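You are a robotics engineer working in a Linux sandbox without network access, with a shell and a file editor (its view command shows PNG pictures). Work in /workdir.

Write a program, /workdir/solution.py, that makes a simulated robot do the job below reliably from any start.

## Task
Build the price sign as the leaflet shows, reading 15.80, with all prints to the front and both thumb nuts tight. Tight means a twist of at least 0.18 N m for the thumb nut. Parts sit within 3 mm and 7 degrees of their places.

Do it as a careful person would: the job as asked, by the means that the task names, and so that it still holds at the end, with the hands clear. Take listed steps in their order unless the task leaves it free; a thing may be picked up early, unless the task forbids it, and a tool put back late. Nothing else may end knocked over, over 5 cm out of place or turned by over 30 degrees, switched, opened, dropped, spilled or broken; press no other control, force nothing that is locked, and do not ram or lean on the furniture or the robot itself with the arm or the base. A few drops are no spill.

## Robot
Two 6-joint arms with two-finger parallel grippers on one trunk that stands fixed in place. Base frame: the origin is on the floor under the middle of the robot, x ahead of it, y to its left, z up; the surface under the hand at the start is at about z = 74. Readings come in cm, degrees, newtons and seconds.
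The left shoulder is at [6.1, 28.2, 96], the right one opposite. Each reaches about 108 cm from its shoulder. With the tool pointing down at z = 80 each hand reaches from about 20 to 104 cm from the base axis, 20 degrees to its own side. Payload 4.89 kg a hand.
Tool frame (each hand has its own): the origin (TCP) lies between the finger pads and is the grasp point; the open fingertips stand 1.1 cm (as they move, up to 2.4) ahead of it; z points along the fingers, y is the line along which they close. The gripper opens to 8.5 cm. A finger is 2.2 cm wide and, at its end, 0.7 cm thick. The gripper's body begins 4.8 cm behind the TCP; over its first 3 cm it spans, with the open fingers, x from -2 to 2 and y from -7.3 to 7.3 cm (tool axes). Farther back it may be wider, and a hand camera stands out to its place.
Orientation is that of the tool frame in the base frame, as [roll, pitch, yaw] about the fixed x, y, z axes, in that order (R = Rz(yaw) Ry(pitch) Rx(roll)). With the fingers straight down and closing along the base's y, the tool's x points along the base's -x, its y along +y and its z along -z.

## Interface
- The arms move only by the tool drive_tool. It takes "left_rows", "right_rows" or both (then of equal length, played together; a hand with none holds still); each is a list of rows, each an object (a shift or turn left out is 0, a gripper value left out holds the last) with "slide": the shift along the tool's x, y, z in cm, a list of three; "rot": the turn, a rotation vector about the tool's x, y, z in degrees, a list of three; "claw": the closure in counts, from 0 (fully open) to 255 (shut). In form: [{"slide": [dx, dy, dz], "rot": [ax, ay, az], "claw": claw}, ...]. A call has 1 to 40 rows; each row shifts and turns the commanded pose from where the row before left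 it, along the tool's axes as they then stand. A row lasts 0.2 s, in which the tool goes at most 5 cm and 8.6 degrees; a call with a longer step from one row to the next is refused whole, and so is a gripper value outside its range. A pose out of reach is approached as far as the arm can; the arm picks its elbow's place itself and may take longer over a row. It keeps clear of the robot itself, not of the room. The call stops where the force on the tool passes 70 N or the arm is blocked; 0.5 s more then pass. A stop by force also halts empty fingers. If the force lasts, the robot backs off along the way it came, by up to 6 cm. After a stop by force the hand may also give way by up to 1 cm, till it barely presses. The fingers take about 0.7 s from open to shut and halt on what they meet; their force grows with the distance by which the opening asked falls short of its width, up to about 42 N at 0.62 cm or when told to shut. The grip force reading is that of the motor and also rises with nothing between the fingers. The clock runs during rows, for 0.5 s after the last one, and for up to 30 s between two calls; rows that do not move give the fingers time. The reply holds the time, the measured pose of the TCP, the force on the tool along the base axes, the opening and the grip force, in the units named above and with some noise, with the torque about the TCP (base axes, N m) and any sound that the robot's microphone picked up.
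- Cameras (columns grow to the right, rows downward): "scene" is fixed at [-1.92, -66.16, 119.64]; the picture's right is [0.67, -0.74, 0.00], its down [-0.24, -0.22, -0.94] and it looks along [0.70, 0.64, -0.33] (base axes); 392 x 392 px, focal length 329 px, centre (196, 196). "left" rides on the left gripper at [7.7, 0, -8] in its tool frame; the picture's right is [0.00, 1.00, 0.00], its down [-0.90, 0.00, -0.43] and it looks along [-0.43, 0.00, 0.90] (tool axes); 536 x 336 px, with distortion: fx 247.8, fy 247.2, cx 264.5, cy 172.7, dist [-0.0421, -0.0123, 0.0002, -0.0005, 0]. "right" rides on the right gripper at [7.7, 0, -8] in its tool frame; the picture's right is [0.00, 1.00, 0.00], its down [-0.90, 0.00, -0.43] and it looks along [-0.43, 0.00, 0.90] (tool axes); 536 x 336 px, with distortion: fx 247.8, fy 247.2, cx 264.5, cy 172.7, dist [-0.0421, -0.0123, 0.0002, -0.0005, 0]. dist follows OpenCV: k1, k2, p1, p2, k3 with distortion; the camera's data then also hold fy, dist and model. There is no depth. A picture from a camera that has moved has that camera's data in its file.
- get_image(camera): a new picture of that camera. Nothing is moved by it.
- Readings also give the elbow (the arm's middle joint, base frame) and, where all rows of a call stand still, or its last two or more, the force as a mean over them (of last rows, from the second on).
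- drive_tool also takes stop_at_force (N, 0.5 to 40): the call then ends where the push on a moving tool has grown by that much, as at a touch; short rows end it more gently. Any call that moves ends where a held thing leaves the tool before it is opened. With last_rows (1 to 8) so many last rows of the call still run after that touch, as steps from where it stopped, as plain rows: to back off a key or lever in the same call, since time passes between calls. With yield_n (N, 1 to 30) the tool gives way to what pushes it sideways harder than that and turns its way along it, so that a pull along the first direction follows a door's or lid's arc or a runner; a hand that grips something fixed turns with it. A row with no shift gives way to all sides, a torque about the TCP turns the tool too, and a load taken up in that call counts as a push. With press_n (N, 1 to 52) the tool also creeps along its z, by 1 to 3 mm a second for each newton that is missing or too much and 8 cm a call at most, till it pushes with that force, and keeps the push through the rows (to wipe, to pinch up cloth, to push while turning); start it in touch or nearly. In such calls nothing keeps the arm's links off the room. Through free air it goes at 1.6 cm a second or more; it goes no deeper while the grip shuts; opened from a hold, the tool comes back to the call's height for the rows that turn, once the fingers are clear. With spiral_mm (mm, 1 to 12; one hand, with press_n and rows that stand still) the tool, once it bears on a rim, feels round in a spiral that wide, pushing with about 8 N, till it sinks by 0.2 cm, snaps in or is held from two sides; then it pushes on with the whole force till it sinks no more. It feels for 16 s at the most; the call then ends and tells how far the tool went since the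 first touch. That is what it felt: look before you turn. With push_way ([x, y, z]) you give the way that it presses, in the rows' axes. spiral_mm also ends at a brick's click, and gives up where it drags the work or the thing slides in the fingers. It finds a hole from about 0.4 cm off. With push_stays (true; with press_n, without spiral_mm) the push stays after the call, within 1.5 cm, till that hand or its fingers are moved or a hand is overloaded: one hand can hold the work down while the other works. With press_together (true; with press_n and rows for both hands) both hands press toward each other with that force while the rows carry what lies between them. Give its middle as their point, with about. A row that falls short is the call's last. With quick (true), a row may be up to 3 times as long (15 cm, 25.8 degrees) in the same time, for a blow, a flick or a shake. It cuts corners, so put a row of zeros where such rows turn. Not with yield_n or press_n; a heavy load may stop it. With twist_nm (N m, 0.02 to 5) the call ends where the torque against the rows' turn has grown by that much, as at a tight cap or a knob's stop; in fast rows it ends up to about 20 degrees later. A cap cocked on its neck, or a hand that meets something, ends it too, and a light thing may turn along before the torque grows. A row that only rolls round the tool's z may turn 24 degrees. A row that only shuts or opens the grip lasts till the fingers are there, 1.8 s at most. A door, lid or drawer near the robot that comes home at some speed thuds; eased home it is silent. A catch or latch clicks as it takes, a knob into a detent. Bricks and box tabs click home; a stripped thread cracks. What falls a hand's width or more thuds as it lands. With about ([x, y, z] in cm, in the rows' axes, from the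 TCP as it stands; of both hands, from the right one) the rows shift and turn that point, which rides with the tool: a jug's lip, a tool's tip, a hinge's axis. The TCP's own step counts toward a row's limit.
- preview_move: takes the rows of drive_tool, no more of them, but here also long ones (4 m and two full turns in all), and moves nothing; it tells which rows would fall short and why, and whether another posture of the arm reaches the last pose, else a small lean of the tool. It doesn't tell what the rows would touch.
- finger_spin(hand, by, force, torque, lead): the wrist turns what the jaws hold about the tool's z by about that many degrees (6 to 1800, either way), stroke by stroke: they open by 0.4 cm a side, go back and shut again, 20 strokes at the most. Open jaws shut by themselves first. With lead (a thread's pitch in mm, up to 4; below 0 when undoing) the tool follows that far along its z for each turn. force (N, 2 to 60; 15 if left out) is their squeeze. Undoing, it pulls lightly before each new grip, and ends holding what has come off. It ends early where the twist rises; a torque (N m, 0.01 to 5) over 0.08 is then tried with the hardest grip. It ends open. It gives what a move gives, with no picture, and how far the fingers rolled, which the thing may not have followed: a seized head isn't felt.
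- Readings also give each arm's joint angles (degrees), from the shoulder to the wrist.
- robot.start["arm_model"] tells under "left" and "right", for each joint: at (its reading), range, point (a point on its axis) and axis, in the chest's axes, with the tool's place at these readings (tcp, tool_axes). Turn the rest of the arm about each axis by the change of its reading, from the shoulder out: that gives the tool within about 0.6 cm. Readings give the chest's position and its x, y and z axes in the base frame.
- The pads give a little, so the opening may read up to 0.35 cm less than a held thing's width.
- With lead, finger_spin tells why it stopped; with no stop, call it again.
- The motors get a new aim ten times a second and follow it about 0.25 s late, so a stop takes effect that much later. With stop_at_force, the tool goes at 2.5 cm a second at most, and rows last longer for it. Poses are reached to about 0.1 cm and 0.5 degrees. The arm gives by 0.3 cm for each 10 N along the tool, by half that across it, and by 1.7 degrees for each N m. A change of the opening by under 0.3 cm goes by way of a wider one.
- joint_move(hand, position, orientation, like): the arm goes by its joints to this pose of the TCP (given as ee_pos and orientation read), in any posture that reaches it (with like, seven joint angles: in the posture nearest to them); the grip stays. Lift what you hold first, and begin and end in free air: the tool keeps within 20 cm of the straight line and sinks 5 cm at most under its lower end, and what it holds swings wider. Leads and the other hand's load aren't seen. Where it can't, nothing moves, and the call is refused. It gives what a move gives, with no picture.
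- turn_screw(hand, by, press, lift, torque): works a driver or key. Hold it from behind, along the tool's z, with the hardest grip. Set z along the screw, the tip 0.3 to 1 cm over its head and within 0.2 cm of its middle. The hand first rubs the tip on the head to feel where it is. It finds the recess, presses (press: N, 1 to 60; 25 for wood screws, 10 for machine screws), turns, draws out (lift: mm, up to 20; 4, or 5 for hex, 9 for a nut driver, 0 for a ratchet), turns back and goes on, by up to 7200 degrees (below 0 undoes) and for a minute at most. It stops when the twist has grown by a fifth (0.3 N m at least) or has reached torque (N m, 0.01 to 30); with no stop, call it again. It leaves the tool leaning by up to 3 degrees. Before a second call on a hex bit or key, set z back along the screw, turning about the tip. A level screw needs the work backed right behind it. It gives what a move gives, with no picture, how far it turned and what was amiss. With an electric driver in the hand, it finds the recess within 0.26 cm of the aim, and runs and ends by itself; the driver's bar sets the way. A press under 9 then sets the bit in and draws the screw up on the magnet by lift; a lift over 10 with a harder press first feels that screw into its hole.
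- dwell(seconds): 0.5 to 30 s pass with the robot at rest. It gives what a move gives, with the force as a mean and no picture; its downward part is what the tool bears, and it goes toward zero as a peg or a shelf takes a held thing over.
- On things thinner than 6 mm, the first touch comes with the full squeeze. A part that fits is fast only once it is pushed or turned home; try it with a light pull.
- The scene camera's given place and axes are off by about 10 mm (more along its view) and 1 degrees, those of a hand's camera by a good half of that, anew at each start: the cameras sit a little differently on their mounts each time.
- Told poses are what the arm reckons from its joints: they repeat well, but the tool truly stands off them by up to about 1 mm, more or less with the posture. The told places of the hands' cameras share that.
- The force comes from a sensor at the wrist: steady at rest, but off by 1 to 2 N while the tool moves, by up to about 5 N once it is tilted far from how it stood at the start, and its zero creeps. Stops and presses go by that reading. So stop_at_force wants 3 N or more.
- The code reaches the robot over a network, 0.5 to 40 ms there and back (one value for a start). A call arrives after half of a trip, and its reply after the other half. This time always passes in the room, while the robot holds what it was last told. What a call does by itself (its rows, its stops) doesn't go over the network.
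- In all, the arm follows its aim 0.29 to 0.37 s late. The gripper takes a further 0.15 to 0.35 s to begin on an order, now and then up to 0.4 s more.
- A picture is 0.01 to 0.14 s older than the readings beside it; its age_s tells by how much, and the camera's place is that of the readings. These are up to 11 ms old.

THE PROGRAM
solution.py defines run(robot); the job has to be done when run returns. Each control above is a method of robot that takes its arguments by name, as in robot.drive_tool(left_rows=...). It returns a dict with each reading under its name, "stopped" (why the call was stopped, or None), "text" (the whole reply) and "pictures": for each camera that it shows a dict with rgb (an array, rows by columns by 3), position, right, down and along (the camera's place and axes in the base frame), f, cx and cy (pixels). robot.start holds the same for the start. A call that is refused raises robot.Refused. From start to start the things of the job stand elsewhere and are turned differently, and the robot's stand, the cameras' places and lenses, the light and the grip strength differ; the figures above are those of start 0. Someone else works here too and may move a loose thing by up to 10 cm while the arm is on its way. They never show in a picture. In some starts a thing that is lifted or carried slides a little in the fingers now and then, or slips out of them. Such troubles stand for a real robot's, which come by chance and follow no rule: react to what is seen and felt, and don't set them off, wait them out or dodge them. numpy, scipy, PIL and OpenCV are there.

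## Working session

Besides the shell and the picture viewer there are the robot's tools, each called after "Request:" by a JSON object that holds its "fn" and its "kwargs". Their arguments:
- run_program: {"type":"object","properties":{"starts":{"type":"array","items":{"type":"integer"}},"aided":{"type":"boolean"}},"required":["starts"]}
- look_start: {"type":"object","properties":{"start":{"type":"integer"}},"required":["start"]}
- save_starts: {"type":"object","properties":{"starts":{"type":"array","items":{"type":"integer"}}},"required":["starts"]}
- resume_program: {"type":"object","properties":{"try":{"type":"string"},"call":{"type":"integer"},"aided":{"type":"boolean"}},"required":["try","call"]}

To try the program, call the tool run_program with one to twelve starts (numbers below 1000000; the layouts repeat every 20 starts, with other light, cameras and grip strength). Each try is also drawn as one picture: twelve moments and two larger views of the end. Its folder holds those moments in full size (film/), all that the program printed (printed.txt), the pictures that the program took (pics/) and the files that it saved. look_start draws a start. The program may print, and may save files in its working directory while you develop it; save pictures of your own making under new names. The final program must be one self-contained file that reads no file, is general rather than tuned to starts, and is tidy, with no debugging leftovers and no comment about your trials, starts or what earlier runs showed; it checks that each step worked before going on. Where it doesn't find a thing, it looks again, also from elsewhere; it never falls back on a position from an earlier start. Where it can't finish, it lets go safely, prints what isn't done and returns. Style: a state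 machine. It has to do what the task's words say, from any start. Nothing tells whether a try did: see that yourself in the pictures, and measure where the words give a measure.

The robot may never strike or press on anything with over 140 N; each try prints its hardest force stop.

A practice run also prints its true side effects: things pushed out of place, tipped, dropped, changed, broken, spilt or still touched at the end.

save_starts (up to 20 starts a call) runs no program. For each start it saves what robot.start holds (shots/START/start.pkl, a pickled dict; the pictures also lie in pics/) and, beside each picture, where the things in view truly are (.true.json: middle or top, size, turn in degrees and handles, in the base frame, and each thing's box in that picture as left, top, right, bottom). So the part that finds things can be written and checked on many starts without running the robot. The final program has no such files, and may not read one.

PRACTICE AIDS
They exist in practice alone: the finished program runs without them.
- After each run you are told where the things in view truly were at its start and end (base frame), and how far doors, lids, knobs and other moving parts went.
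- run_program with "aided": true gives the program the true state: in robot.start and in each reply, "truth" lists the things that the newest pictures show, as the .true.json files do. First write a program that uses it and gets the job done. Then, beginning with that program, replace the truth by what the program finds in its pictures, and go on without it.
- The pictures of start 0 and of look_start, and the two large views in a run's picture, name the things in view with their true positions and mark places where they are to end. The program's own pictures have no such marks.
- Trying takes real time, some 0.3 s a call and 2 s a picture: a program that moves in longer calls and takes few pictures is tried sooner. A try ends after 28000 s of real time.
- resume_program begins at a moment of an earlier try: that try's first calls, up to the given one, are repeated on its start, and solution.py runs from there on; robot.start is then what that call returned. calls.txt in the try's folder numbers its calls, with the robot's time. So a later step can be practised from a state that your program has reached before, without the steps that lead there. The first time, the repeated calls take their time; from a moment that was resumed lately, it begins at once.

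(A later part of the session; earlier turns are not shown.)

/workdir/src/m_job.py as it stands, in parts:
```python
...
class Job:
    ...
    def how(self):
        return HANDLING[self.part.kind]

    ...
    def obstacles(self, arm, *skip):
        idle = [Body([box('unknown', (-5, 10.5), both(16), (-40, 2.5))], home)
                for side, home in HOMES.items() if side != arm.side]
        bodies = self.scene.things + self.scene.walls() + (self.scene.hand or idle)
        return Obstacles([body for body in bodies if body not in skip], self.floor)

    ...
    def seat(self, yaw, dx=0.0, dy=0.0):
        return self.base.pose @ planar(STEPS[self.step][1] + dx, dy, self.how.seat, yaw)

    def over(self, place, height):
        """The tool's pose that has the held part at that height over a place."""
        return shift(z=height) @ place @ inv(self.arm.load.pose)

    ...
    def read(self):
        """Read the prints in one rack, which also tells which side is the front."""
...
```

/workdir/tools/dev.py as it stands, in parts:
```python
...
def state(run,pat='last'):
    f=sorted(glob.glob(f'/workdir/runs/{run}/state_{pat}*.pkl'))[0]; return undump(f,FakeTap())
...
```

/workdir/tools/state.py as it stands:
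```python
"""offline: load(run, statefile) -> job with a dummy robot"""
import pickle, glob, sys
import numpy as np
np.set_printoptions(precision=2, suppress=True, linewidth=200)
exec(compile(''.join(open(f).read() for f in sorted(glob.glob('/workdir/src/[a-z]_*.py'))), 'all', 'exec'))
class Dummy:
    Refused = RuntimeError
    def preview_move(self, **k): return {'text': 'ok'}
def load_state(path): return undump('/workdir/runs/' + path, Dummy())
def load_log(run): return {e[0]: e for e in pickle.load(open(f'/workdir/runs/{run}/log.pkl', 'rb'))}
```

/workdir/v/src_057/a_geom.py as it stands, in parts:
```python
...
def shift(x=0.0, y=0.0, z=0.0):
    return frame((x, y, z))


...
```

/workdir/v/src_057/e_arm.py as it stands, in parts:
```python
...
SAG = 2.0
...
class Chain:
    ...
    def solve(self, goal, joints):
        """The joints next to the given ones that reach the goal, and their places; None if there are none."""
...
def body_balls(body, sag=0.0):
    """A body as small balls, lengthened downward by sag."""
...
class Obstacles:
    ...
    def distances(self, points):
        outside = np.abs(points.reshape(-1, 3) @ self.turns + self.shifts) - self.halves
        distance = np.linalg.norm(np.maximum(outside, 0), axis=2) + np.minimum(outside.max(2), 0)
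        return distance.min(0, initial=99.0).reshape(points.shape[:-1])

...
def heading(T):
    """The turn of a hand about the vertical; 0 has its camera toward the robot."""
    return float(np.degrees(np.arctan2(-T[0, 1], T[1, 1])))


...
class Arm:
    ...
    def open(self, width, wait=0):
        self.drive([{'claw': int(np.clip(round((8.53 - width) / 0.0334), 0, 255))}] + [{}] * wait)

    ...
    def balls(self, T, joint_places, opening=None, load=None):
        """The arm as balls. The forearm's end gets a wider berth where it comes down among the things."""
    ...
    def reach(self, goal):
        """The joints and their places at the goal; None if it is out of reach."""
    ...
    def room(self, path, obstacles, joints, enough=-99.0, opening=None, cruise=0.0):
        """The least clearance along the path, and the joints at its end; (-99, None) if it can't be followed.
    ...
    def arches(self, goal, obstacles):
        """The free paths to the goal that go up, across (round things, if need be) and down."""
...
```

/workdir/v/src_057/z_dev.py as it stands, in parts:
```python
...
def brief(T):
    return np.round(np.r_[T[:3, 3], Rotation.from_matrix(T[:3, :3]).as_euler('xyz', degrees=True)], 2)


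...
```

Request:
{"fn": "run_program", "kwargs": {"starts": [245,246,247,248,249,250,251,252], "aided": true}}

```text
start 245: the program ran to its end; ended at 1530 s after 795 calls; force stops 0; side effects: none; picture: runs/059_start245/film.png
truly, at the start (base frame, cm): sign base middle [67.5, -1.2, 76.2], turned -83.0 degrees; number one tile middle [51.9, 30.0, 78.3], turned -59.0 degrees; number five tile middle [66.8, 21.9, 78.3], turned -98.0 degrees; decimal point tile middle [55.3, 24.3, 78.3], turned -59.0 degrees; number eight tile middle [69.4, 41.5, 78.3], turned -98.0 degrees; number zero tile middle [48.6, 35.7, 78.3], turned -59.0 degrees; unit tile middle [68.5, 35.0, 78.3], turned -98.0 degrees; grooved post middle [67.2, -37.9, 84.0], turned -114.0 degrees; grooved post middle [64.3, -44.3, 84.0], turned 66.0 degrees; middle bar middle [44.8, 0.2, 74.7], turned -165.0 degrees; name board middle [82.2, -34.0, 78.4], turned -97.0 degrees; top rail middle [79.0, -1.1, 75.3], turned 82.0 degrees; offer star middle [80.4, 27.4, 79.2], turned -124.0 degrees; thumb nut middle [54.7, -16.7, 74.8], turned -156.0 degrees; thumb nut middle [61.2, -24.7, 74.8], turned -103.0 degrees; number six tile middle [45.2, 41.3, 78.3], turned -59.0 degrees
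truly, at the end (base frame, cm): sign base middle [67.5, -1.2, 76.2], turned -83.0 degrees; number one tile middle [66.3, 8.6, 79.1], turned -83.0 degrees; number five tile middle [66.8, 4.5, 79.1], turned -83.0 degrees; decimal point tile middle [67.2, 1.4, 79.1], turned -83.0 degrees; number eight tile middle [67.5, -1.9, 79.1], turned -83.0 degrees; number zero tile middle [68.0, -5.9, 79.1], turned -83.0 degrees; unit tile middle [68.6, -10.4, 79.1], turned -83.0 degrees; grooved post middle [65.9, 12.0, 84.8], turned -85.0 degrees; grooved post middle [69.1, -14.4, 84.8], turned 95.0 degrees; middle bar middle [67.5, -1.2, 83.5], turned -83.0 degrees; name board middle [67.5, -1.2, 87.8], turned -83.0 degrees; top rail middle [67.5, -1.2, 92.9], turned 97.0 degrees; offer star middle [67.5, -1.1, 97.2], turned -83.0 degrees; thumb nut middle [65.9, 12.0, 93.6], turned -99.0 degrees; thumb nut middle [69.1, -14.4, 93.6], turned -56.0 degrees; number six tile middle [45.2, 41.3, 78.3], turned -59.0 degrees
DROP 278 post
TRACED 294 post at [66.  12.  84.7] tilt 0 True err [-0.05  0.01  0.08] tilt 0
HEARD 498 carry board ['heard: thud']
DROP 498 board
TRACED 517 board at [73.1 -4.3 75.9] tilt 95 True err [-0.07 -0.06 -0.15] tilt 95
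TRACED 543 board at [ 64.1  10.1 104.5] tilt 0 True err [ 0.19 -0.07  0.14] tilt 0
EVENT 763 verify star verify: star  err 0.07 -0.28 0.00 yaw -0.0 tilt 6 [92.8, 101.6] open 1.76
verify: the star does not sit right
The sign is built, and both nuts are tight.
step 14 calls 795 pictures 149 real 1088 own 76 clock 1530.3

start 246: the program ran to its end; ended at 1492 s after 802 calls; force stops 0; side effects: none; picture: runs/059_start246/film.png
truly, at the start (base frame, cm): sign base middle [63.0, 4.1, 76.2], turned -82.0 degrees; number one tile middle [44.9, 34.4, 78.3], turned -115.0 degrees; number five tile middle [59.7, 29.5, 78.3], turned -106.0 degrees; decimal point tile middle [42.1, 28.5, 78.3], turned -115.0 degrees; number eight tile middle [65.2, 48.5, 78.3], turned -106.0 degrees; number zero tile middle [47.7, 40.4, 78.3], turned -115.0 degrees; unit tile middle [63.4, 42.2, 78.3], turned -106.0 degrees; grooved post middle [39.2, -19.5, 84.0], turned -84.0 degrees; grooved post middle [39.9, -26.5, 84.0], turned 96.0 degrees; middle bar middle [43.8, 3.9, 74.7], turned 138.0 degrees; name board middle [73.2, -31.0, 78.4], turned -105.0 degrees; top rail middle [76.1, 12.4, 75.3], turned -83.0 degrees; offer star middle [76.7, 36.5, 79.2], turned -57.0 degrees; thumb nut middle [55.8, -22.5, 74.8], turned 48.0 degrees; thumb nut middle [56.5, -16.7, 74.8], turned -71.0 degrees; number six tile middle [50.5, 46.4, 78.3], turned -115.0 degrees
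truly, at the end (base frame, cm): sign base middle [63.0, 4.1, 76.2], turned -82.0 degrees; number one tile middle [61.6, 13.9, 79.1], turned -82.0 degrees; number five tile middle [62.1, 9.8, 79.1], turned -83.0 degrees; decimal point tile middle [62.6, 6.6, 79.1], turned -82.0 degrees; number eight tile middle [63.1, 3.5, 79.1], turned -81.0 degrees; number zero tile middle [63.7, -0.6, 79.1], turned -82.0 degrees; unit tile middle [64.3, -5.0, 79.1], turned -82.0 degrees; grooved post middle [61.1, 17.2, 84.8], turned -83.0 degrees; grooved post middle [64.9, -9.1, 84.8], turned 96.0 degrees; middle bar middle [63.0, 4.1, 83.5], turned 98.0 degrees; name board middle [63.0, 4.2, 87.8], turned -82.0 degrees; top rail middle [63.0, 4.1, 92.9], turned -81.0 degrees; offer star middle [63.0, 4.1, 97.2], turned -81.0 degrees; thumb nut middle [64.9, -9.1, 93.6], turned 115.0 degrees; thumb nut middle [61.1, 17.2, 93.6], turned -24.0 degrees; number six tile middle [50.5, 46.4, 78.3], turned -115.0 degrees
HEARD 193 carry 0 ['heard: thud']
DROP 193 0
TRACED 212 0 at [52.  29.2 77.5] tilt 0 True err [ 0.   -0.02  0.02] tilt 0
DROP 293 post
TRACED 312 post at [40.1 -0.5 75.7] tilt 86 True err [ 0.04 -0.03  0.23] tilt 85
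TRACED 344 post at [ 56.  -36.   83.2] tilt 0 True err [0.02 0.03 0.  ] tilt 0
approach: the nut is not where it was
HEARD 617 carry nut ['heard: thud']
DROP 617 nut
TRACED 636 nut at [52.6 -9.7 74.8] tilt 0 True err [-0.03  0.05  0.  ] tilt 0
HEARD 722 carry star ['heard: thud']
DROP 722 star
TRACED 741 star at [65.8 49.4 76.1] tilt 90 True err [ 0.03 -0.06  0.09] tilt 90
TRACED 768 star at [ 63.9   0.  105.5] tilt 1 True err [-0.   -0.   -0.07] tilt 1
The sign is built, and both nuts are tight.
step 14 calls 802 pictures 164 real 1038 own 102 clock 1492.4

start 247: the program ran to its end; ended at 2381 s after 1342 calls; force stops 0; side effects: none; picture: runs/059_start247/film.png
truly, at the start (base frame, cm): sign base middle [61.3, 7.3, 76.2], turned -90.0 degrees; number one tile middle [41.6, 30.1, 78.3], turned -91.0 degrees; number five tile middle [65.4, 31.3, 78.3], turned -87.0 degrees; decimal point tile middle [41.5, 23.5, 78.3], turned -91.0 degrees; number eight tile middle [64.4, 51.1, 78.3], turned -87.0 degrees; number zero tile middle [41.7, 36.7, 78.3], turned -91.0 degrees; unit tile middle [64.8, 44.5, 78.3], turned -87.0 degrees; grooved post middle [44.6, -26.3, 84.0], turned -67.0 degrees; grooved post middle [47.3, -32.8, 84.0], turned 113.0 degrees; middle bar middle [43.6, 5.8, 74.7], turned -63.0 degrees; name board middle [77.9, -26.0, 78.4], turned -91.0 degrees; top rail middle [76.8, 16.2, 75.3], turned -68.0 degrees; offer star middle [80.5, 39.8, 79.2], turned -89.0 degrees; thumb nut middle [71.5, -3.4, 74.8], turned 21.0 degrees; thumb nut middle [79.3, -8.3, 74.8], turned 30.0 degrees; number six tile middle [41.8, 43.3, 78.3], turned -91.0 degrees
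truly, at the end (base frame, cm): sign base middle [61.3, 7.3, 76.2], turned -90.0 degrees; number one tile middle [61.2, 17.1, 79.1], turned -90.0 degrees; number five tile middle [61.2, 13.0, 79.1], turned -90.0 degrees; decimal point tile middle [61.3, 9.9, 79.1], turned -90.0 degrees; number eight tile middle [61.3, 6.6, 79.1], turned -90.0 degrees; number zero tile middle [61.3, 2.5, 79.1], turned -90.0 degrees; unit tile middle [61.3, -1.9, 79.1], turned -90.0 degrees; grooved post middle [61.2, 20.6, 84.8], turned -92.0 degrees; grooved post middle [61.3, -6.0, 84.8], turned 88.0 degrees; middle bar middle [61.3, 7.3, 83.5], turned -89.0 degrees; name board middle [61.3, 7.3, 87.8], turned -90.0 degrees; top rail middle [61.3, 7.3, 92.9], turned -90.0 degrees; offer star middle [61.3, 7.3, 97.2], turned -89.0 degrees; thumb nut middle [61.2, 20.6, 93.6], turned 22.0 degrees; thumb nut middle [61.3, -6.0, 93.6], turned 78.0 degrees; number six tile middle [41.9, 43.3, 78.3], turned -91.0 degrees
HEARD 140 carry . ['heard: thud']
DROP 140 .
TRACED 159 . at [53.6 15.3 77.5] tilt 0 True err [-0.04 -0.06  0.  ] tilt 0
DROP 205 8
TRACED 224 8 at [59.8 51.3 75.5] tilt 73 False err [ 0.06 -0.04  0.1 ] tilt 109
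TRACED 265 8 at [ 61.9 -21.   77.5] tilt 180 True err [-0.05 -0.05  0.04] tilt 180
rescue: the right arm was stopped: stopped in row 2 (right hand): the force on the tool changed by as much as was asked; the commanded pose now lies on the row's line, as far along as the tool got
TRACED 298 8 at [ 61.9 -21.   77.5] tilt 180 True err [-0.05 -0.07  0.04] tilt 180
TRACED 330 8 at [ 62.  -24.   74.4] tilt 90 False err [-0.02 -0.   -0.  ] tilt 90
TRACED 366 8 at [ 61.9 -30.1  77.5] tilt 0 True err [0.06 0.02 0.02] tilt 0
DROP 448 unit
TRACED 467 unit at [62.5 29.3 76.1] tilt 90 True err [ 0.08 -0.15  0.02] tilt 90
TRACED 505 unit at [ 61.9 -24.1  77.5] tilt 0 True err [ 0.01 -0.01  0.02] tilt 0
inspect: the 8 is askew
HEARD 591 carry post ['heard: thud']
DROP 591 post
TRACED 610 post at [43.7 -6.7 75. ] tilt 90 True err [0.01 0.02 0.  ] tilt 90
TRACED 645 post at [ 62.  -21.1  83.2] tilt 0 True err [-0.02  0.01  0.  ] tilt 0
DROP 802 board
TRACED 821 board at [61.1  7.2 87.8] tilt 2 True err [ 0.17  0.08 -0.  ] tilt 0
EVENT 835 grasp board lifted: board held err -0.06 -0.04 -0.56 yaw -0.3 tilt 0 [94.9, 102.1] open 0.4
DROP 906 rail
TRACED 925 rail at [74.2 15.2 75.2] tilt 90 True err [ 0.03 -0.1   0.01] tilt 90
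TRACED 959 rail at [ 66.3 -33.1  77.4] tilt 89 True err [ 0.02 -0.02  0.04] tilt 90
TRACED 988 rail at [ 60.7 -32.8  77.4] tilt 90 True err [ 0.01  0.05 -0.02] tilt 90
TRACED 1018 rail at [ 61.1 -36.   77.7] tilt 90 True err [ 0.01 -0.02 -0.01] tilt 90
TRACED 1047 rail at [ 60.8 -35.9  77.7] tilt 90 True err [-0.03 -0.05 -0.02] tilt 90
TRACED 1077 rail at [ 61.1 -36.   77.7] tilt 90 True err [ 0.03  0.05 -0.03] tilt 90
TRACED 1109 rail at [42.  -3.6 75.3] tilt 0 True err [ 0.02 -0.02  0.03] tilt 0
carry: the right arm has no free way to the sign
carry: the right arm has no free way to the sign
carry: the right arm has no free way to the sign
choose: the right arm has no free way to [ 33. -48. 112.]
The sign is built, and both nuts are tight.
step 14 calls 1342 pictures 252 real 1586 own 157 clock 2380.9

start 248: the program ran to its end; ended at 1452 s after 790 calls; force stops 0; side effects: none; picture: runs/059_start248/film.png
truly, at the start (base frame, cm): sign base middle [65.4, -0.1, 76.2], turned -92.0 degrees; number one tile middle [53.4, 28.2, 78.3], turned -99.0 degrees; number five tile middle [68.4, 23.6, 78.3], turned -89.0 degrees; decimal point tile middle [52.3, 21.7, 78.3], turned -99.0 degrees; number eight tile middle [67.9, 43.4, 78.3], turned -89.0 degrees; number zero tile middle [54.5, 34.7, 78.3], turned -99.0 degrees; unit tile middle [68.1, 36.8, 78.3], turned -89.0 degrees; grooved post middle [58.4, -30.0, 84.0], turned -102.0 degrees; grooved post middle [57.0, -36.9, 84.0], turned 78.0 degrees; middle bar middle [44.8, -1.4, 74.7], turned 27.0 degrees; name board middle [69.7, -33.6, 78.4], turned -77.0 degrees; top rail middle [77.6, -2.3, 75.3], turned 86.0 degrees; offer star middle [83.0, 29.4, 79.2], turned -55.0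 degrees; thumb nut middle [53.5, -21.7, 74.8], turned -22.0 degrees; thumb nut middle [60.7, -20.9, 74.8], turned 38.0 degrees; number six tile middle [55.6, 41.2, 78.3], turned -99.0 degrees
truly, at the end (base frame, cm): sign base middle [65.4, -0.1, 76.2], turned -92.0 degrees; number one tile middle [65.7, 9.8, 79.1], turned -92.0 degrees; number five tile middle [65.6, 5.7, 79.1], turned -92.0 degrees; decimal point tile middle [65.4, 2.5, 79.1], turned -92.0 degrees; number eight tile middle [65.3, -0.7, 79.1], turned -92.0 degrees; number zero tile middle [65.3, -4.8, 79.1], turned -92.0 degrees; unit tile middle [65.1, -9.3, 79.1], turned -92.0 degrees; grooved post middle [65.8, 13.2, 84.8], turned -93.0 degrees; grooved post middle [65.0, -13.3, 84.8], turned 86.0 degrees; middle bar middle [65.4, -0.1, 83.5], turned 88.0 degrees; name board middle [65.4, 0.0, 87.8], turned -92.0 degrees; top rail middle [65.4, 0.0, 92.9], turned 88.0 degrees; offer star middle [65.2, -0.1, 97.2], turned -92.0 degrees; thumb nut middle [65.0, -13.3, 93.6], turned 28.0 degrees; thumb nut middle [65.8, 13.2, 93.6], turned 42.0 degrees; number six tile middle [55.6, 41.2, 78.3], turned -99.0 degrees
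HEARD 259 carry post ['heard: thud']
DROP 259 post
TRACED 297 post at [65.9 13.2 84.7] tilt 0 True err [ 0.03 -0.03  0.09] tilt 0
EVENT 402 insert bar inserted: bar held err -0.02 -0.03 -0.02 yaw -0.2 tilt 2 [90.9, 93.0] open 1.81
DROP 496 board
TRACED 515 board at [73.5 -3.5 74.2] tilt 90 False err [ 0.01  0.01 -0.01] tilt 90
TRACED 532 board at [73.7  7.7 74.2] tilt 90 False err [ 0.09  0.04 -0.01] tilt 90
EVENT 546 rescue board lifted: rail  err 0.00 1.04 0.00 yaw 1.0 tilt 0 [74.0, 76.6] open 7.15
TRACED 569 board at [ 48.    9.9 104.8] tilt 1 True err [ 0.06  0.04 -0.06] tilt 0
EVENT 654 carry rail carried: rail held err 0.00 0.02 -0.29 yaw -0.5 tilt 0 [97.1, 99.7] open 2.39
The sign is built, and both nuts are tight.
step 14 calls 790 pictures 149 real 1042 own 94 clock 1452.3

start 249: the program ran to its end; ended at 1837 s after 1004 calls; force stops 0; side effects: none; picture: runs/059_start249/film.png
truly, at the start (base frame, cm): sign base middle [62.6, -4.3, 76.2], turned -87.0 degrees; number one tile middle [52.5, 28.3, 78.3], turned -117.0 degrees; number five tile middle [66.4, 17.1, 78.3], turned -93.0 degrees; decimal point tile middle [49.5, 22.5, 78.3], turned -117.0 degrees; number eight tile middle [67.3, 36.8, 78.3], turned -93.0 degrees; number zero tile middle [55.5, 34.2, 78.3], turned -117.0 degrees; unit tile middle [67.1, 30.2, 78.3], turned -93.0 degrees; grooved post middle [69.9, -36.6, 84.0], turned -90.0 degrees; grooved post middle [69.9, -43.6, 84.0], turned 90.0 degrees; middle bar middle [42.5, -1.2, 74.7], turned 106.0 degrees; name board middle [80.4, -31.5, 78.4], turned -93.0 degrees; top rail middle [78.8, -1.5, 75.3], turned -77.0 degrees; offer star middle [79.2, 20.6, 79.2], turned -70.0 degrees; thumb nut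 middle [43.2, -23.8, 74.8], turned -24.0 degrees; thumb nut middle [70.0, -27.0, 74.8], turned -17.0 degrees; number six tile middle [58.5, 40.1, 78.3], turned -117.0 degrees
truly, at the end (base frame, cm): sign base middle [62.6, -4.3, 76.2], turned -87.0 degrees; number one tile middle [62.0, 5.6, 79.1], turned -87.0 degrees; number five tile middle [62.3, 1.4, 79.1], turned -87.0 degrees; decimal point tile middle [62.4, -1.7, 79.1], turned -86.0 degrees; number eight tile middle [62.6, -5.0, 79.1], turned -87.0 degrees; number zero tile middle [62.8, -9.0, 79.1], turned -87.0 degrees; unit tile middle [63.0, -13.5, 79.1], turned -87.0 degrees; grooved post middle [61.9, 9.0, 84.8], turned -89.0 degrees; grooved post middle [63.3, -17.6, 84.8], turned 91.0 degrees; middle bar middle [62.6, -4.3, 83.5], turned 93.0 degrees; name board middle [62.6, -4.3, 87.8], turned -87.0 degrees; top rail middle [62.5, -4.3, 92.9], turned 93.0 degrees; offer star middle [62.5, -4.3, 97.2], turned 94.0 degrees; thumb nut middle [63.3, -17.7, 93.6], turned 45.0 degrees; thumb nut middle [61.9, 9.0, 93.6], turned 28.0 degrees; number six tile middle [58.5, 40.1, 78.3], turned -117.0 degrees
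DROP 111 5
TRACED 130 5 at [62.6 -1.8 78.5] tilt 88 True err [-0.05  0.06  0.02] tilt 90
TRACED 171 5 at [ 41.2 -35.9  77.5] tilt 0 True err [-0.   -0.01  0.  ] tilt 0
HEARD 282 carry 0 ['heard: thud']
DROP 282 0
TRACED 311 0 at [60.6  4.9 79.1] tilt 2 True err [-0.06 -0.02  0.04] tilt 0
TRACED 340 0 at [ 52.9 -35.9  77.5] tilt 0 True err [ 0.01 -0.07  0.  ] tilt 0
DROP 391 unit
TRACED 410 unit at [65.6 21.3 79.4] tilt 0 True err [-0.   -0.01  0.09] tilt 0
TRACED 439 unit at [41.  36.  77.5] tilt 0 True err [-0.02  0.04  0.02] tilt 0
HEARD 690 carry rail ['heard: thud']
DROP 690 rail
TRACED 716 rail at [79.1 -4.  74.3] tilt 177 True err [-0.59  2.32  1.01] tilt 0
TRACED 747 rail at [ 49.5 -35.2  75.3] tilt 0 True err [-0.09 -0.14  0.03] tilt 0
grasp: the fingers did not close on the rail
TRACED 799 rail at [ 42.  -28.9  75.3] tilt 0 True err [-0.02 -0.12  0.03] tilt 0
EVENT 889 carry nut carried: post  err 0.10 0.40 0.00 yaw -2.9 tilt 0 [75.6, 94.0] open 2.4
EVENT 889 carry nut carried: nut  err -0.10 -0.40 0.00 yaw 0.0 tilt 0 [92.8, 94.4] open 2.4
HEARD 925 carry star ['heard: thud']
DROP 925 star
TRACED 944 star at [74.6 16.8 75.3] tilt 104 True err [ 0.02 -0.05 -0.04] tilt 105
TRACED 969 star at [ 64.    0.1 105.3] tilt 1 True err [-0.03 -0.17  0.13] tilt 1
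EVENT 988 carry star carried: star held err 0.11 -0.03 0.07 yaw -179.6 tilt 0 [98.0, 106.8] open 0.41
EVENT 1002 verify star verify: star  err 0.12 -0.12 0.00 yaw -179.4 tilt 0 [92.8, 101.6] open 1.8
The sign is built, and both nuts are tight.
step 14 calls 1004 pictures 201 real 1269 own 123 clock 1836.7

start 250: the program ran to its end; ended at 841 s after 664 calls; force stops 0; side effects: none; picture: runs/059_start250/film.png
truly, at the start (base frame, cm): sign base middle [64.0, -1.5, 76.2], turned -90.0 degrees; number one tile middle [45.7, 28.7, 78.3], turned -62.0 degrees; number five tile middle [61.7, 21.6, 78.3], turned -92.0 degrees; decimal point tile middle [48.8, 22.9, 78.3], turned -62.0 degrees; number eight tile middle [62.3, 41.4, 78.3], turned -92.0 degrees; number zero tile middle [42.6, 34.5, 78.3], turned -62.0 degrees; unit tile middle [62.2, 34.8, 78.3], turned -92.0 degrees; grooved post middle [51.1, -40.0, 84.0], turned -51.0 degrees; grooved post middle [55.5, -45.5, 84.0], turned 129.0 degrees; middle bar middle [49.1, 2.5, 74.7], turned 77.0 degrees; name board middle [75.3, -32.9, 78.4], turned -109.0 degrees; top rail middle [77.2, 4.0, 75.3], turned -102.0 degrees; offer star middle [81.1, 29.6, 79.2], turned -102.0 degrees; thumb nut middle [51.0, -30.8, 74.8], turned 173.0 degrees; thumb nut middle [55.7, -22.7, 74.8], turned 12.0 degrees; number six tile middle [39.5, 40.4, 78.3], turned -62.0 degrees
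truly, at the end (base frame, cm): sign base middle [64.0, -1.5, 76.2], turned -90.0 degrees; number one tile middle [63.9, 8.4, 79.1], turned -90.0 degrees; number five tile middle [64.0, 4.3, 79.1], turned -90.0 degrees; decimal point tile middle [63.9, 1.1, 79.1], turned -90.0 degrees; number eight tile middle [63.9, -2.1, 79.1], turned -90.0 degrees; number zero tile middle [36.8, 44.2, 75.7], turned -165.0 degrees; unit tile middle [62.2, 34.8, 78.3], turned -92.0 degrees; grooved post middle [51.1, -40.0, 84.0], turned -51.0 degrees; grooved post middle [55.5, -45.5, 84.0], turned 129.0 degrees; middle bar middle [49.1, 2.5, 74.7], turned 77.0 degrees; name board middle [75.3, -32.9, 78.4], turned -109.0 degrees; top rail middle [77.2, 4.0, 75.3], turned -102.0 degrees; offer star middle [81.1, 29.6, 79.2], turned -102.0 degrees; thumb nut middle [51.0, -30.8, 74.8], turned 173.0 degrees; thumb nut middle [55.7, -22.7, 74.8], turned 12.0 degrees; number six tile middle [33.0, 49.3, 75.7], turned -143.0 degrees
HEARD 81 carry 1 ['heard: thud']
DROP 81 1
TRACED 100 1 at [56.3 17.  77.5] tilt 0 True err [-0.08 -0.1   0.02] tilt 0
HEARD 149 carry 5 ['heard: thud']
DROP 149 5
TRACED 168 5 at [64.  17.2 75.7] tilt 90 True err [-0.06 -0.09  0.02] tilt 90
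TRACED 203 5 at [ 41.1 -21.1  77.5] tilt 0 True err [ 0.02 -0.03  0.02] tilt 0
DROP 253 .
TRACED 272 . at [48.8 22.8 78.1] tilt 2 True err [0.01 0.08 0.22] tilt 0
EVENT 283 grasp . lifted: tile rack  err 0.14 -0.10 1.70 yaw 1.0 tilt 7 [74.0, 79.3] open 0.85
EVENT 283 grasp . lifted: 0  err -0.28 -0.28 1.20 yaw -0.0 tilt 7 [75.8, 83.2] open 0.85
EVENT 286 carry . carried: 0  err -11.11 -0.63 -2.60 yaw -103.0 tilt 90 [74.0, 77.4] open 0.79
EVENT 286 carry . carried: . held err -0.03 -0.14 0.24 yaw -0.4 tilt 0 [86.5, 93.5] open 0.79
find: the tile rack is not where it was
search: the tile rack was not found
find: the tile rack is not where it was
search: the tile rack was not found
search: the tile rack was not found
search: the tile rack was not found
find: the tile rack is not where it was
search: the tile rack was not found
find: the tile rack is not where it was
find: the tile rack is not where it was
search: the tile rack was not found
search: the tile rack was not found
search: the tile rack was not found
Not done; still to be fitted: 0, unit, post, post, bar, board, rail, nut, nut, star
step 4 calls 664 pictures 168 real 573 own 102 clock 841.3

start 251: the program ran to its end; ended at 2321 s after 1239 calls; force stops 0; side effects: none; picture: runs/059_start251/film.png
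truly, at the start (base frame, cm): sign base middle [71.0, -3.0, 76.2], turned -88.0 degrees; number one tile middle [57.8, 28.3, 78.3], turned -80.0 degrees; number five tile middle [68.4, 23.4, 78.3], turned -84.0 degrees; decimal point tile middle [58.9, 21.8, 78.3], turned -80.0 degrees; number eight tile middle [66.2, 43.1, 78.3], turned -84.0 degrees; number zero tile middle [56.6, 34.8, 78.3], turned -80.0 degrees; unit tile middle [67.0, 36.6, 78.3], turned -84.0 degrees; grooved post middle [60.2, -36.4, 84.0], turned -67.0 degrees; grooved post middle [62.9, -42.8, 84.0], turned 113.0 degrees; middle bar middle [46.1, -1.1, 74.7], turned 36.0 degrees; name board middle [75.1, -36.2, 78.4], turned -78.0 degrees; top rail middle [80.0, 0.4, 75.3], turned -91.0 degrees; offer star middle [86.9, 20.7, 79.2], turned -78.0 degrees; thumb nut middle [60.1, -14.4, 74.8], turned -113.0 degrees; thumb nut middle [61.4, -27.0, 74.8], turned 170.0 degrees; number six tile middle [55.5, 41.3, 78.3], turned -80.0 degrees
truly, at the end (base frame, cm): sign base middle [71.0, -3.0, 76.2], turned -88.0 degrees; number one tile middle [70.6, 6.9, 79.1], turned -88.0 degrees; number five tile middle [70.8, 2.8, 79.1], turned -89.0 degrees; decimal point tile middle [70.8, -0.4, 79.1], turned -88.0 degrees; number eight tile middle [70.9, -3.6, 79.1], turned -88.0 degrees; number zero tile middle [71.1, -7.7, 79.1], turned -88.0 degrees; unit tile middle [71.2, -12.2, 79.1], turned -88.0 degrees; grooved post middle [70.6, 10.2, 84.8], turned -90.0 degrees; grooved post middle [71.3, -16.2, 84.8], turned 90.0 degrees; middle bar middle [71.0, -3.0, 83.5], turned 92.0 degrees; name board middle [71.0, -3.0, 87.8], turned -88.0 degrees; top rail middle [71.0, -3.0, 92.9], turned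 -88.0 degrees; offer star middle [71.0, -3.0, 97.2], turned -88.0 degrees; thumb nut middle [70.6, 10.2, 93.6], turned -59.0 degrees; thumb nut middle [71.3, -16.2, 93.6], turned -127.0 degrees; number six tile middle [55.5, 41.3, 78.3], turned -80.0 degrees
HEARD 82 carry 1 ['heard: thud']
DROP 82 1
TRACED 101 1 at [70.7  7.  79.1] tilt 1 True err [-0.04 -0.07  0.04] tilt 0
HEARD 171 carry 5 ['heard: thud']
DROP 171 5
TRACED 190 5 at [67.7 23.5 77.7] tilt 90 True err [-0.03 -0.12  0.03] tilt 90
TRACED 222 5 at [44.  21.  77.5] tilt 0 True err [-0.02 -0.01  0.02] tilt 0
HEARD 269 carry . ['heard: thud']
DROP 269 .
TRACED 288 . at [66.2 16.4 74.4] tilt 90 True err [-0.08  0.01 -0.  ] tilt 90
TRACED 327 . at [44.  15.1 77.5] tilt 0 True err [ 0.02 -0.03  0.02] tilt 0
DROP 375 8
TRACED 394 8 at [61.5 35.3 74.4] tilt 90 False err [ 0.05 -0.1  -0.  ] tilt 90
TRACED 423 8 at [43.9 21.  74.4] tilt 90 False err [-0.01 -0.01 -0.  ] tilt 90
TRACED 455 8 at [44.1 21.  77.5] tilt 180 True err [-0.08 -0.01  0.02] tilt 180
TRACED 484 8 at [44.1 20.9 75.7] tilt 90 True err [-0.07 -0.01  0.02] tilt 90
TRACED 516 8 at [ 47.1 -24.1  77.5] tilt 0 True err [ 0.01 -0.04  0.02] tilt 0
HEARD 565 carry 0 ['heard: thud']
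DROP 565 0
TRACED 584 0 at [67.8  1.8 79.1] tilt 0 True err [-0.04 -0.05  0.05] tilt 0
TRACED 615 0 at [ 47.  -21.   77.5] tilt 0 True err [-0.05  0.03  0.  ] tilt 0
HEARD 705 carry post ['heard: thud']
DROP 705 post
TRACED 724 post at [ 54.3 -25.8  75. ] tilt 90 True err [ 0.08 -0.01  0.  ] tilt 90
TRACED 759 post at [ 47.  -24.1  83.2] tilt 0 True err [-0.01 -0.02  0.  ] tilt 0
DROP 913 board
TRACED 932 board at [ 66.6 -29.5  75. ] tilt 90 False err [0.09 0.01 0.07] tilt 91
EVENT 940 rescue board lifted: nut  err -0.87 -0.07 0.00 yaw 0.0 tilt 0 [74.0, 75.6] open 7.16
TRACED 959 board at [ 64.1   0.1 104.7] tilt 1 True err [-0.08 -0.07 -0.01] tilt 1
HEARD 1043 carry rail ['heard: thud']
DROP 1043 rail
TRACED 1062 rail at [78.5 -0.1 75.3] tilt 0 True err [-0.02 -0.01  0.03] tilt 0
TRACED 1092 rail at [44.   0.1 75.3] tilt 0 True err [-0.02 -0.01  0.03] tilt 0
The sign is built, and both nuts are tight.
step 14 calls 1239 pictures 240 real 1578 own 158 clock 2321.4

start 252: the program ran to its end; ended at 2438 s after 1425 calls; force stops 0; side effects: none; picture: runs/059_start252/film.png
truly, at the start (base frame, cm): sign base middle [48.4, 0.6, 76.2], turned -85.0 degrees; number one tile middle [48.1, 31.2, 78.3], turned -76.0 degrees; number five tile middle [62.0, 14.1, 78.3], turned -95.0 degrees; decimal point tile middle [49.7, 24.8, 78.3], turned -76.0 degrees; number eight tile middle [63.8, 33.8, 78.3], turned -95.0 degrees; number zero tile middle [46.5, 37.6, 78.3], turned -76.0 degrees; unit tile middle [63.3, 27.3, 78.3], turned -95.0 degrees; grooved post middle [44.8, -34.5, 84.0], turned -127.0 degrees; grooved post middle [40.6, -40.2, 84.0], turned 53.0 degrees; middle bar middle [79.5, 0.3, 74.7], turned -85.0 degrees; name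 board middle [61.3, -22.1, 78.4], turned -85.0 degrees; top rail middle [74.3, -4.0, 75.3], turned 90.0 degrees; offer star middle [76.4, 20.2, 79.2], turned -103.0 degrees; thumb nut middle [36.5, -16.0, 74.8], turned -41.0 degrees; thumb nut middle [48.4, -25.3, 74.8], turned 136.0 degrees; name board holder middle [61.3, -22.1, 75.0], turned -85.0 degrees
truly, at the end (base frame, cm): sign base middle [48.4, 0.6, 76.2], turned -85.0 degrees; number one tile middle [47.6, 10.4, 79.1], turned -85.0 degrees; number five tile middle [47.9, 6.3, 79.1], turned -85.0 degrees; decimal point tile middle [48.1, 3.2, 79.1], turned -85.0 degrees; number eight tile middle [48.4, 0.0, 79.1], turned -85.0 degrees; number zero tile middle [48.8, -4.1, 79.1], turned -85.0 degrees; unit tile middle [49.1, -8.5, 79.1], turned -85.0 degrees; grooved post middle [47.3, 13.8, 84.8], turned -87.0 degrees; grooved post middle [49.5, -12.6, 84.8], turned 93.0 degrees; middle bar middle [48.4, 0.6, 83.5], turned -85.0 degrees; name board middle [48.4, 0.6, 87.8], turned -85.0 degrees; top rail middle [48.3, 0.7, 92.9], turned 94.0 degrees; offer star middle [48.4, 0.7, 97.2], turned 95.0 degrees; thumb nut middle [47.3, 13.8, 93.6], turned 53.0 degrees; thumb nut middle [49.5, -12.6, 93.6], turned -155.0 degrees; number six tile middle [44.9, 44.0, 78.3], turned -76.0 degrees
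.9  74.4] tilt 90 False err [ 0.1  -0.02 -0.  ] tilt 90
TRACED 297 1 at [ 77.  -36.   77.5] tilt 0 True err [0.02 0.01 0.  ] tilt 0
EVENT 310 carry 1 carried: 1 held err 0.00 0.03 -0.38 yaw 0.0 tilt 1 [85.9, 92.9] open 0.89
EVENT 459 carry unit carried: unit held err 0.06 0.05 -0.64 yaw 0.2 tilt 0 [85.6, 92.7] open 0.79
HEARD 538 carry post ['heard: thud']
DROP 538 post
TRACED 559 post at [47.  16.8 79.4] tilt 60 True err [-0.05  0.07  0.04] tilt 60
EVENT 568 rescue post lifted: 1  err 0.85 0.16 0.30 yaw -1.0 tilt 19 [75.6, 83.3] open 2.01
EVENT 568 rescue post lifted: 5  err 0.75 0.01 0.30 yaw 0.0 tilt 15 [75.6, 83.3] open 2.01
EVENT 568 rescue post lifted: .  err 0.47 0.06 0.10 yaw 0.0 tilt 9 [75.6, 82.8] open 2.01
TRACED 592 post at [ 77.  -33.1  83.2] tilt 0 True err [ 0.07 -0.02  0.  ] tilt 0
EVENT 613 insert post inserted: .  err 0.35 -0.06 0.10 yaw 0.1 tilt 9 [75.7, 82.8] open 2.01
inspect: the 1 is askew
inspect: the 5 is askew
inspect: the . is askew
TRACED 645 1 at [47.7  9.6 79.5] tilt 20 True err [ 0.02 -0.   -0.06] tilt 19
TRACED 685 1 at [65.   0.  77.5] tilt 0 True err [ 0.01 -0.02  0.02] tilt 0
TRACED 739 5 at [47.9  5.6 79.4] tilt 15 True err [-0.05 -0.01  0.01] tilt 15
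TRACED 776 5 at [65.1  2.9 77.5] tilt 0 True err [0.02 0.07 0.  ] tilt 0
TRACED 828 . at [48.2  3.2 79. ] tilt 1 True err [-0.06  0.02  0.07] tilt 0
find: the board rack is not where it was
find: the board rack is not where it was
TRACED 1000 board at [ 61.2 -21.4  78.4] tilt 0 True err [ 0.05 -0.    0.03] tilt 0
HEARD 1127 carry nut ['heard: thud']
DROP 1127 nut
TRACED 1146 nut at [ 57.2 -21.7  74.9] tilt 40 True err [ 0.09 -0.01  0.1 ] tilt 42
TRACED 1176 nut at [ 77.3 -36.   74.8] tilt 0 True err [ 0.01 -0.04  0.  ] tilt 0
HEARD 1264 carry star ['heard: thud']
DROP 1264 star
TRACED 1283 star at [69.  10.4 74.2] tilt 90 True err [-0.05 -0.03  0.01] tilt 90
TRACED 1359 star at [ 48.   10.1 105.3] tilt 0 True err [ 0.02 -0.05  0.07] tilt 0
EVENT 1378 carry star carried: star held err 0.03 -0.01 0.06 yaw -179.5 tilt 0 [98.0, 106.8] open 0.4
EVENT 1391 verify star verify: star  err -0.11 0.21 0.00 yaw 179.1 tilt 4 [92.8, 101.6] open 1.82
verify: the star does not sit right
EVENT 1406 grasp star lifted: star held err -0.01 -0.00 0.10 yaw -179.9 tilt 0 [95.7, 104.5] open 0.4
EVENT 1423 verify star verify: star  err -0.10 0.05 0.00 yaw -179.8 tilt 0 [92.8, 101.6] open 1.85
The sign is built, and both nuts are tight.
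step 14 calls 1425 pictures 274 real 1657 own 168 clock 2437.6
```

```bash
cd /workdir && cp v/final_057.py solution.py; grep -v "HEARD\|trace \[" runs/059_start250/notes.txt | awk '/^\[253\]/,/^\[29[0-9]\]/' | cut -c1-200 | head -30; echo ======; grep -v "HEARD\|trace \[" runs/059_start247/notes.txt | awk '/^\[1109\]/,/^\[1260\]/' | cut -c1-160 | head -70
```

```text
[253] 367s recover .
    leads [48.82 22.9  78.24  0.75] [43.08 33.84 77.91  0.48]
[262] 378s examine .
    merit 3 0.76
    orient [ 0.    0.    0.84 -0.2 ]
    TRACED 272 . at [48.8 22.8 78.1] tilt 2 True err [0.01 0.08 0.22] tilt 0
[272] 391s take_up .
[272] 391s approach .
    above ('left', 0, 0, 0) 0.91 0.68 0.59 err -0.02 0.01 0.21 yaw -4.0 tilt 0
[276] 400s grasp .
    gripped 0.85 21.8 [0.8 0.4 0.1]
    EVENT 283 grasp . lifted: tile rack  err 0.14 -0.10 1.70 yaw 1.0 tilt 7 [74.0, 79.3] open 0.85
    EVENT 283 grasp . lifted: 0  err -0.28 -0.28 1.20 yaw -0.0 tilt 7 [75.8, 83.2] open 0.85
[283] 409s carry .
    confirm 0.94
    EVENT 286 carry . carried: 0  err -11.11 -0.63 -2.60 yaw -103.0 tilt 90 [74.0, 77.4] open 0.79
    EVENT 286 carry . carried: . held err -0.03 -0.14 0.24 yaw -0.4 tilt 0 [86.5, 93.5] open 0.79
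    base 1.0 err 0.11 -0.04 0.00 yaw -0.1 tilt 0
[286] 413s insert .
    stopped stopped in row 39 (l [0.  0.1 0.6] [-0.01 -0.04  0.01] [ 0.05 -0.01 -0.21  0.2   0.   -0.16]
[296] 434s verify .
======
[1109] 1735s take_up rail
[1109] 1735s approach rail
    above ('right', 180, 0, 0) 1.28 0.97 0.91 err 0.01 0.02 0.01 yaw 0.1 tilt 0
[1113] 1740s grasp rail
    gripped 2.4 29.5 [-0.5 -0.6  1.2]
[1120] 1750s carry rail
    confirm 0.89
    base 1.0 err -0.02 0.03 0.00 yaw -0.2 tilt 0
[1124] 1754s insert rail
    stopped stopped in row 21 (r [0.2 0.2 1.3] [-0.03  0.03 -0.  ] [ 0.06  0.   -0.03 -0.2  -0.1   0.09]
[1143] 1781s verify rail
    verify 0.94 [ 0.02  0.01 -0.    0.29 -0.06  0.03] [] err 0.08 0.03 0.00 yaw -0.2 tilt 0
[1147] 1785s choose 
[1147] 1785s find nut
    found right 0.9 err 0.02 0.03 0.00 yaw 0.0 tilt 0
[1150] 1788s approach nut
    above ('right', 315, 0, -135) 0.71 0.9 0.86 err 0.02 0.01 0.02 yaw 0.0 tilt 0
[1154] 1794s grasp nut
    gripped 2.4 29.6 [-0.2  0.3  1.1]
[1162] 1803s carry nut
    SETBACK carry the right arm has no free way to the sign
[1162] 1803s put_back nut
    stopped stopped in row 25 (r [-0.4  0.3  2.5] [0.   0.02 0.01] [-0.01  0.02  0.05  0.07 -0.21  0.21]
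[1173] 1823s choose nut
[1173] 1823s find nut
    found right 0.92 err -0.01 0.01 0.00 yaw 0.0 tilt 0
[1176] 1825s approach nut
    above ('right', 315, 0, -135) 0.71 0.92 0.79 err 0.02 -0.01 0.03 yaw 0.0 tilt 0
[1180] 1829s grasp nut
    gripped 2.4 29.9 [ 0.2 -0.1  1.2]
[1187] 1837s carry nut
    SETBACK carry the right arm has no free way to the sign
[1187] 1837s put_back nut
    stopped stopped in row 25 (r [0.3 0.2 1.2] [0.02 0.01 0.01] [-0.07 -0.01 -0.01 -0.21  0.07  0.01]
[1199] 1858s choose nut
[1199] 1858s find nut
    found right 0.83 err -0.05 -0.00 0.00 yaw 0.0 tilt 0
[1202] 1860s approach nut
    above ('right', 315, 0, -135) 0.71 0.83 0.76 err -0.02 -0.02 0.02 yaw 0.0 tilt 0
[1206] 1864s grasp nut
    gripped 2.4 29.8 [0.8 0.2 1.3]
[1213] 1872s carry nut
    SETBACK carry the right arm has no free way to the sign
[1213] 1872s put_back nut
    stopped stopped in row 25 (r [0.  0.2 1.6] [ 0.03 -0.01  0.01] [-0.05  0.01 -0.01  0.21  0.07  0.21]
[1222] 1890s choose nut
    SETBACK choose the right arm has no free way to [ 33. -48. 112.]
[1222] 1890s withdraw nut
[1224] 1895s choose nut
[1226] 1900s find nut
    found left 0.9 err 0.09 -0.04 0.00 yaw 0.0 tilt 0
[1229] 1906s approach nut
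    above ('left', 225, 0, -225) 0.71 0.9 0.79 err 0.02 -0.02 0.07 yaw 0.0 tilt 0
[1233] 1914s grasp nut
    gripped 2.4 29.8 [-0.1 -0.1 -1.5]
[1240] 1922s carry nut
    confirm 0.77
    base 1.0 err -0.05 0.04 0.00 yaw -0.2 tilt 0
[1243] 1928s insert nut
    stopped stopped in row 31 (l [-0.6 -0.5 -0.6] [-0.01 -0.05 -0.  ] [ 0.02 -0.02  0.52 -0.14 -0.42  0.07]
[1251] 1942s tighten nut
    spin ['chest axes: [[1.0, 0.0, 0.0], [0.0, 1.0, 0.0], [0.0, 0.0, 1.0]]', 'fingers rolled: 970.0', 'strokes: 6'] [  61.27   20.53   95.63 -179.5     0.4    2
    spin ['chest axes: [[1.0, 0.0, 0.0], [0.0, 1.0, 0.0], [0.0, 0.0, 1.0]]', 'fingers rolled: 900.0', 'strokes: 6'] [  61.32   20.55   95.44 -179.8     0.2    1
    spin ['fingers rolled: 310.0', 'strokes: 4', 'stopped: the twist at the wrist rose to the torque asked for'] [  61.23   20.55   95.46 -179.9    -0.4    89.8
    check 2.4 stopped in row 4 (left hand): the torque grew by the amount asked; the commanded pose is now the measured one 1.0
[1262] 2116s verify nut
    verify 0.86 [ 0.03  0.02  0.03  0.56 -0.3  -0.  ] [] err 0.03 0.04 0.00 yaw 0.0 tilt 0
[1266] 2120s choose 
[1268] 2123s find nut
    found right 0.91 err 0.03 0.03 0.00 yaw 0.0 tilt 0
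```

```bash
cd /workdir && cat > /tmp/t2.py <<'E'
exec(open('/workdir/tools/state.py').read())
job = load_state('059_start247/state_carry_1162.pkl')
arm = job.arm
obs = job.obstacles(arm)
print(brief(arm.pose), arm.joints, heading(arm.pose), arm.room([arm.aim], obs, arm.joints)[0])
goal = job.over(job.seat(job.grip.seat_yaw), job.how.hover)
there = arm.reach(goal)
print(brief(goal), there[0], arm.room([goal], obs, there[0])[0])
j = arm.joints
for dz in range(0, 30, 3):
    T = shift(z=dz) @ arm.aim
    f = arm.chain.solve(T, j)
    if f is None: print(dz, None); break
    j = f[0]; b = arm.balls(T, f[1], None, body_balls(arm.load, SAG))
    d = obs.distances(b[:, :3]) - b[:, 3]
    print(dz, j, round(d.min(), 2), b[d.argmin()], d.argmin(), len(b))
for t in job.scene.things:
    if t.kind == 'leaflet': print(brief(t.pose))
print(len(list(islice(arm.arches(goal, obs), 3))))
E
python /tmp/t2.py; grep -v "HEARD\|trace \[" runs/059_start247/notes.txt | awk '/^\[925\]/,/^\[1109\]/' | grep -v "^\[\|merit" | cut -c1-160
```

```text
[ 71.44  -3.4   79.7  179.9    0.   133.7 ] [ 20.4  47.7  74.1 121.9  90.   66.7] -46.30000000000003 1.9827060045363964
[ 61.22  20.55 100.41 180.     0.   -89.79] [ 39.32  51.39  35.56  86.95  90.01 -50.88] 1.520000000000012
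0 [ 20.37  47.86  73.89 121.75  90.    66.49] 1.99 [65.88  2.45 88.7   2.4 ] 35 82
3 [ 20.37  45.74  72.88 118.62  90.    66.49] 1.0 [65.88  2.45 91.7   2.4 ] 35 82
6 [ 20.37  43.81  71.54 115.35  90.    66.49] 1.04 [65.88  2.45 94.7   2.4 ] 35 82
9 [ 20.37  42.09  69.86 111.95  90.    66.49] 2.49 [65.88  2.45 97.7   2.4 ] 35 82
12 [ 20.37  40.59  67.82 108.41  90.    66.49] 4.58 [68.62 -6.16 95.15  1.6 ] 27 82
15 [ 20.37  39.34  65.42 104.75  90.    66.49] 5.68 [68.62 -6.16 98.15  1.6 ] 27 82
18 [ 20.37  38.34  62.62 100.95  90.    66.49] 7.14 [69.86 -3.92 95.73  0.38] 19 82
21 [20.37 37.61 59.39 97.   90.   66.49] 7.95 [70.37 -4.52 96.13  0.15] 37 82
24 [20.37 37.2  55.67 92.87 90.   66.49] 9.14 [70.37 -4.52 99.13  0.15] 37 82
27 [20.37 37.14 51.38 88.52 90.   66.49] 11.03 [ 70.37  -4.52 102.13   0.15] 37 82
[ 88.02   8.6   74.     0.     0.   -89.94]
0
    pinch left 1.14 -0.06 lean 0.0 45.0 rest 45.0 0.0
    pinched 1.2 29.6 [-0.4  0.2 -0.9] [ 0.02 -0.   -0.   -0.2  -0.2   0.09]
    set stopped in row 5 (le [ 0.5  0.  -0.7] [0.   2.32 2.45 0.   0.21 0.21]
    TRACED 959 rail at [ 66.3 -33.1  77.4] tilt 89 True err [ 0.02 -0.02  0.04] tilt 90
    pinch right 1.14 -0.05 lean 0.52 45.7 rest 45.0 0.0
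    pinched 1.2 30.4 [0.4 0.2 1. ] [ 0.04  0.02  0.04  0.22 -0.    0.1 ]
    set stopped in row 4 (ri [-0.1  2.9  1. ] [ 0.17 -2.39  2.5   0.34  0.22 -0.06]
    TRACED 988 rail at [ 60.7 -32.8  77.4] tilt 90 True err [ 0.01  0.05 -0.02] tilt 90
    pinch right 1.14 -0.05 lean 0.32 45.67 rest 45.0 0.0
    pinched 1.2 30.0 [0.5 0.1 1.1] [-0.03 -0.02 -0.04  0.08 -0.1   0.14]
    set stopped in row 5 (ri [-1.   3.1  0.7] [0.06 2.27 2.26 0.04 0.02 0.06]
    TRACED 1018 rail at [ 61.1 -36.   77.7] tilt 90 True err [ 0.01 -0.02 -0.01] tilt 90
    pinch right 1.14 -0.05 lean 0.43 45.86 rest 45.0 0.0
    pinched 1.2 30.1 [0.  0.7 1.1] [ 0.07  0.03  0.   -0.03  0.    0.23]
    set stopped in row 6 (ri [-1.5  3.2  0.7] [ 0.07 -2.25  2.32 -0.33 -0.05  0.13]
    TRACED 1047 rail at [ 60.8 -35.9  77.7] tilt 90 True err [-0.03 -0.05 -0.02] tilt 90
    pinch right 1.14 -0.05 lean 0.04 45.88 rest 45.0 0.0
    pinched 1.2 30.1 [0.8 0.9 0.7] [ 0.04  0.02  0.04  0.04  0.2  -0.09]
    set stopped in row 5 (ri [-0.7  3.   0.8] [-0.01 -2.35  2.34 -0.13  0.06  0.13]
    TRACED 1077 rail at [ 61.1 -36.   77.7] tilt 90 True err [ 0.03  0.05 -0.03] tilt 90
    pinch right 1.14 -0.07 lean 0.38 45.84 rest 45.0 0.0
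    pinched 1.2 29.5 [0.2 0.5 0.7] [-0.01  0.02 -0.04  0.22  0.2   0.18]
    set stopped in row 17 (r [-0.9  3.4  3. ] [ 0.02 -0.17  0.11 -0.1  -0.45 -0.45]
    TRACED 1109 rail at [42.  -3.6 75.3] tilt 0 True err [ 0.02 -0.02  0.03] tilt 0
```

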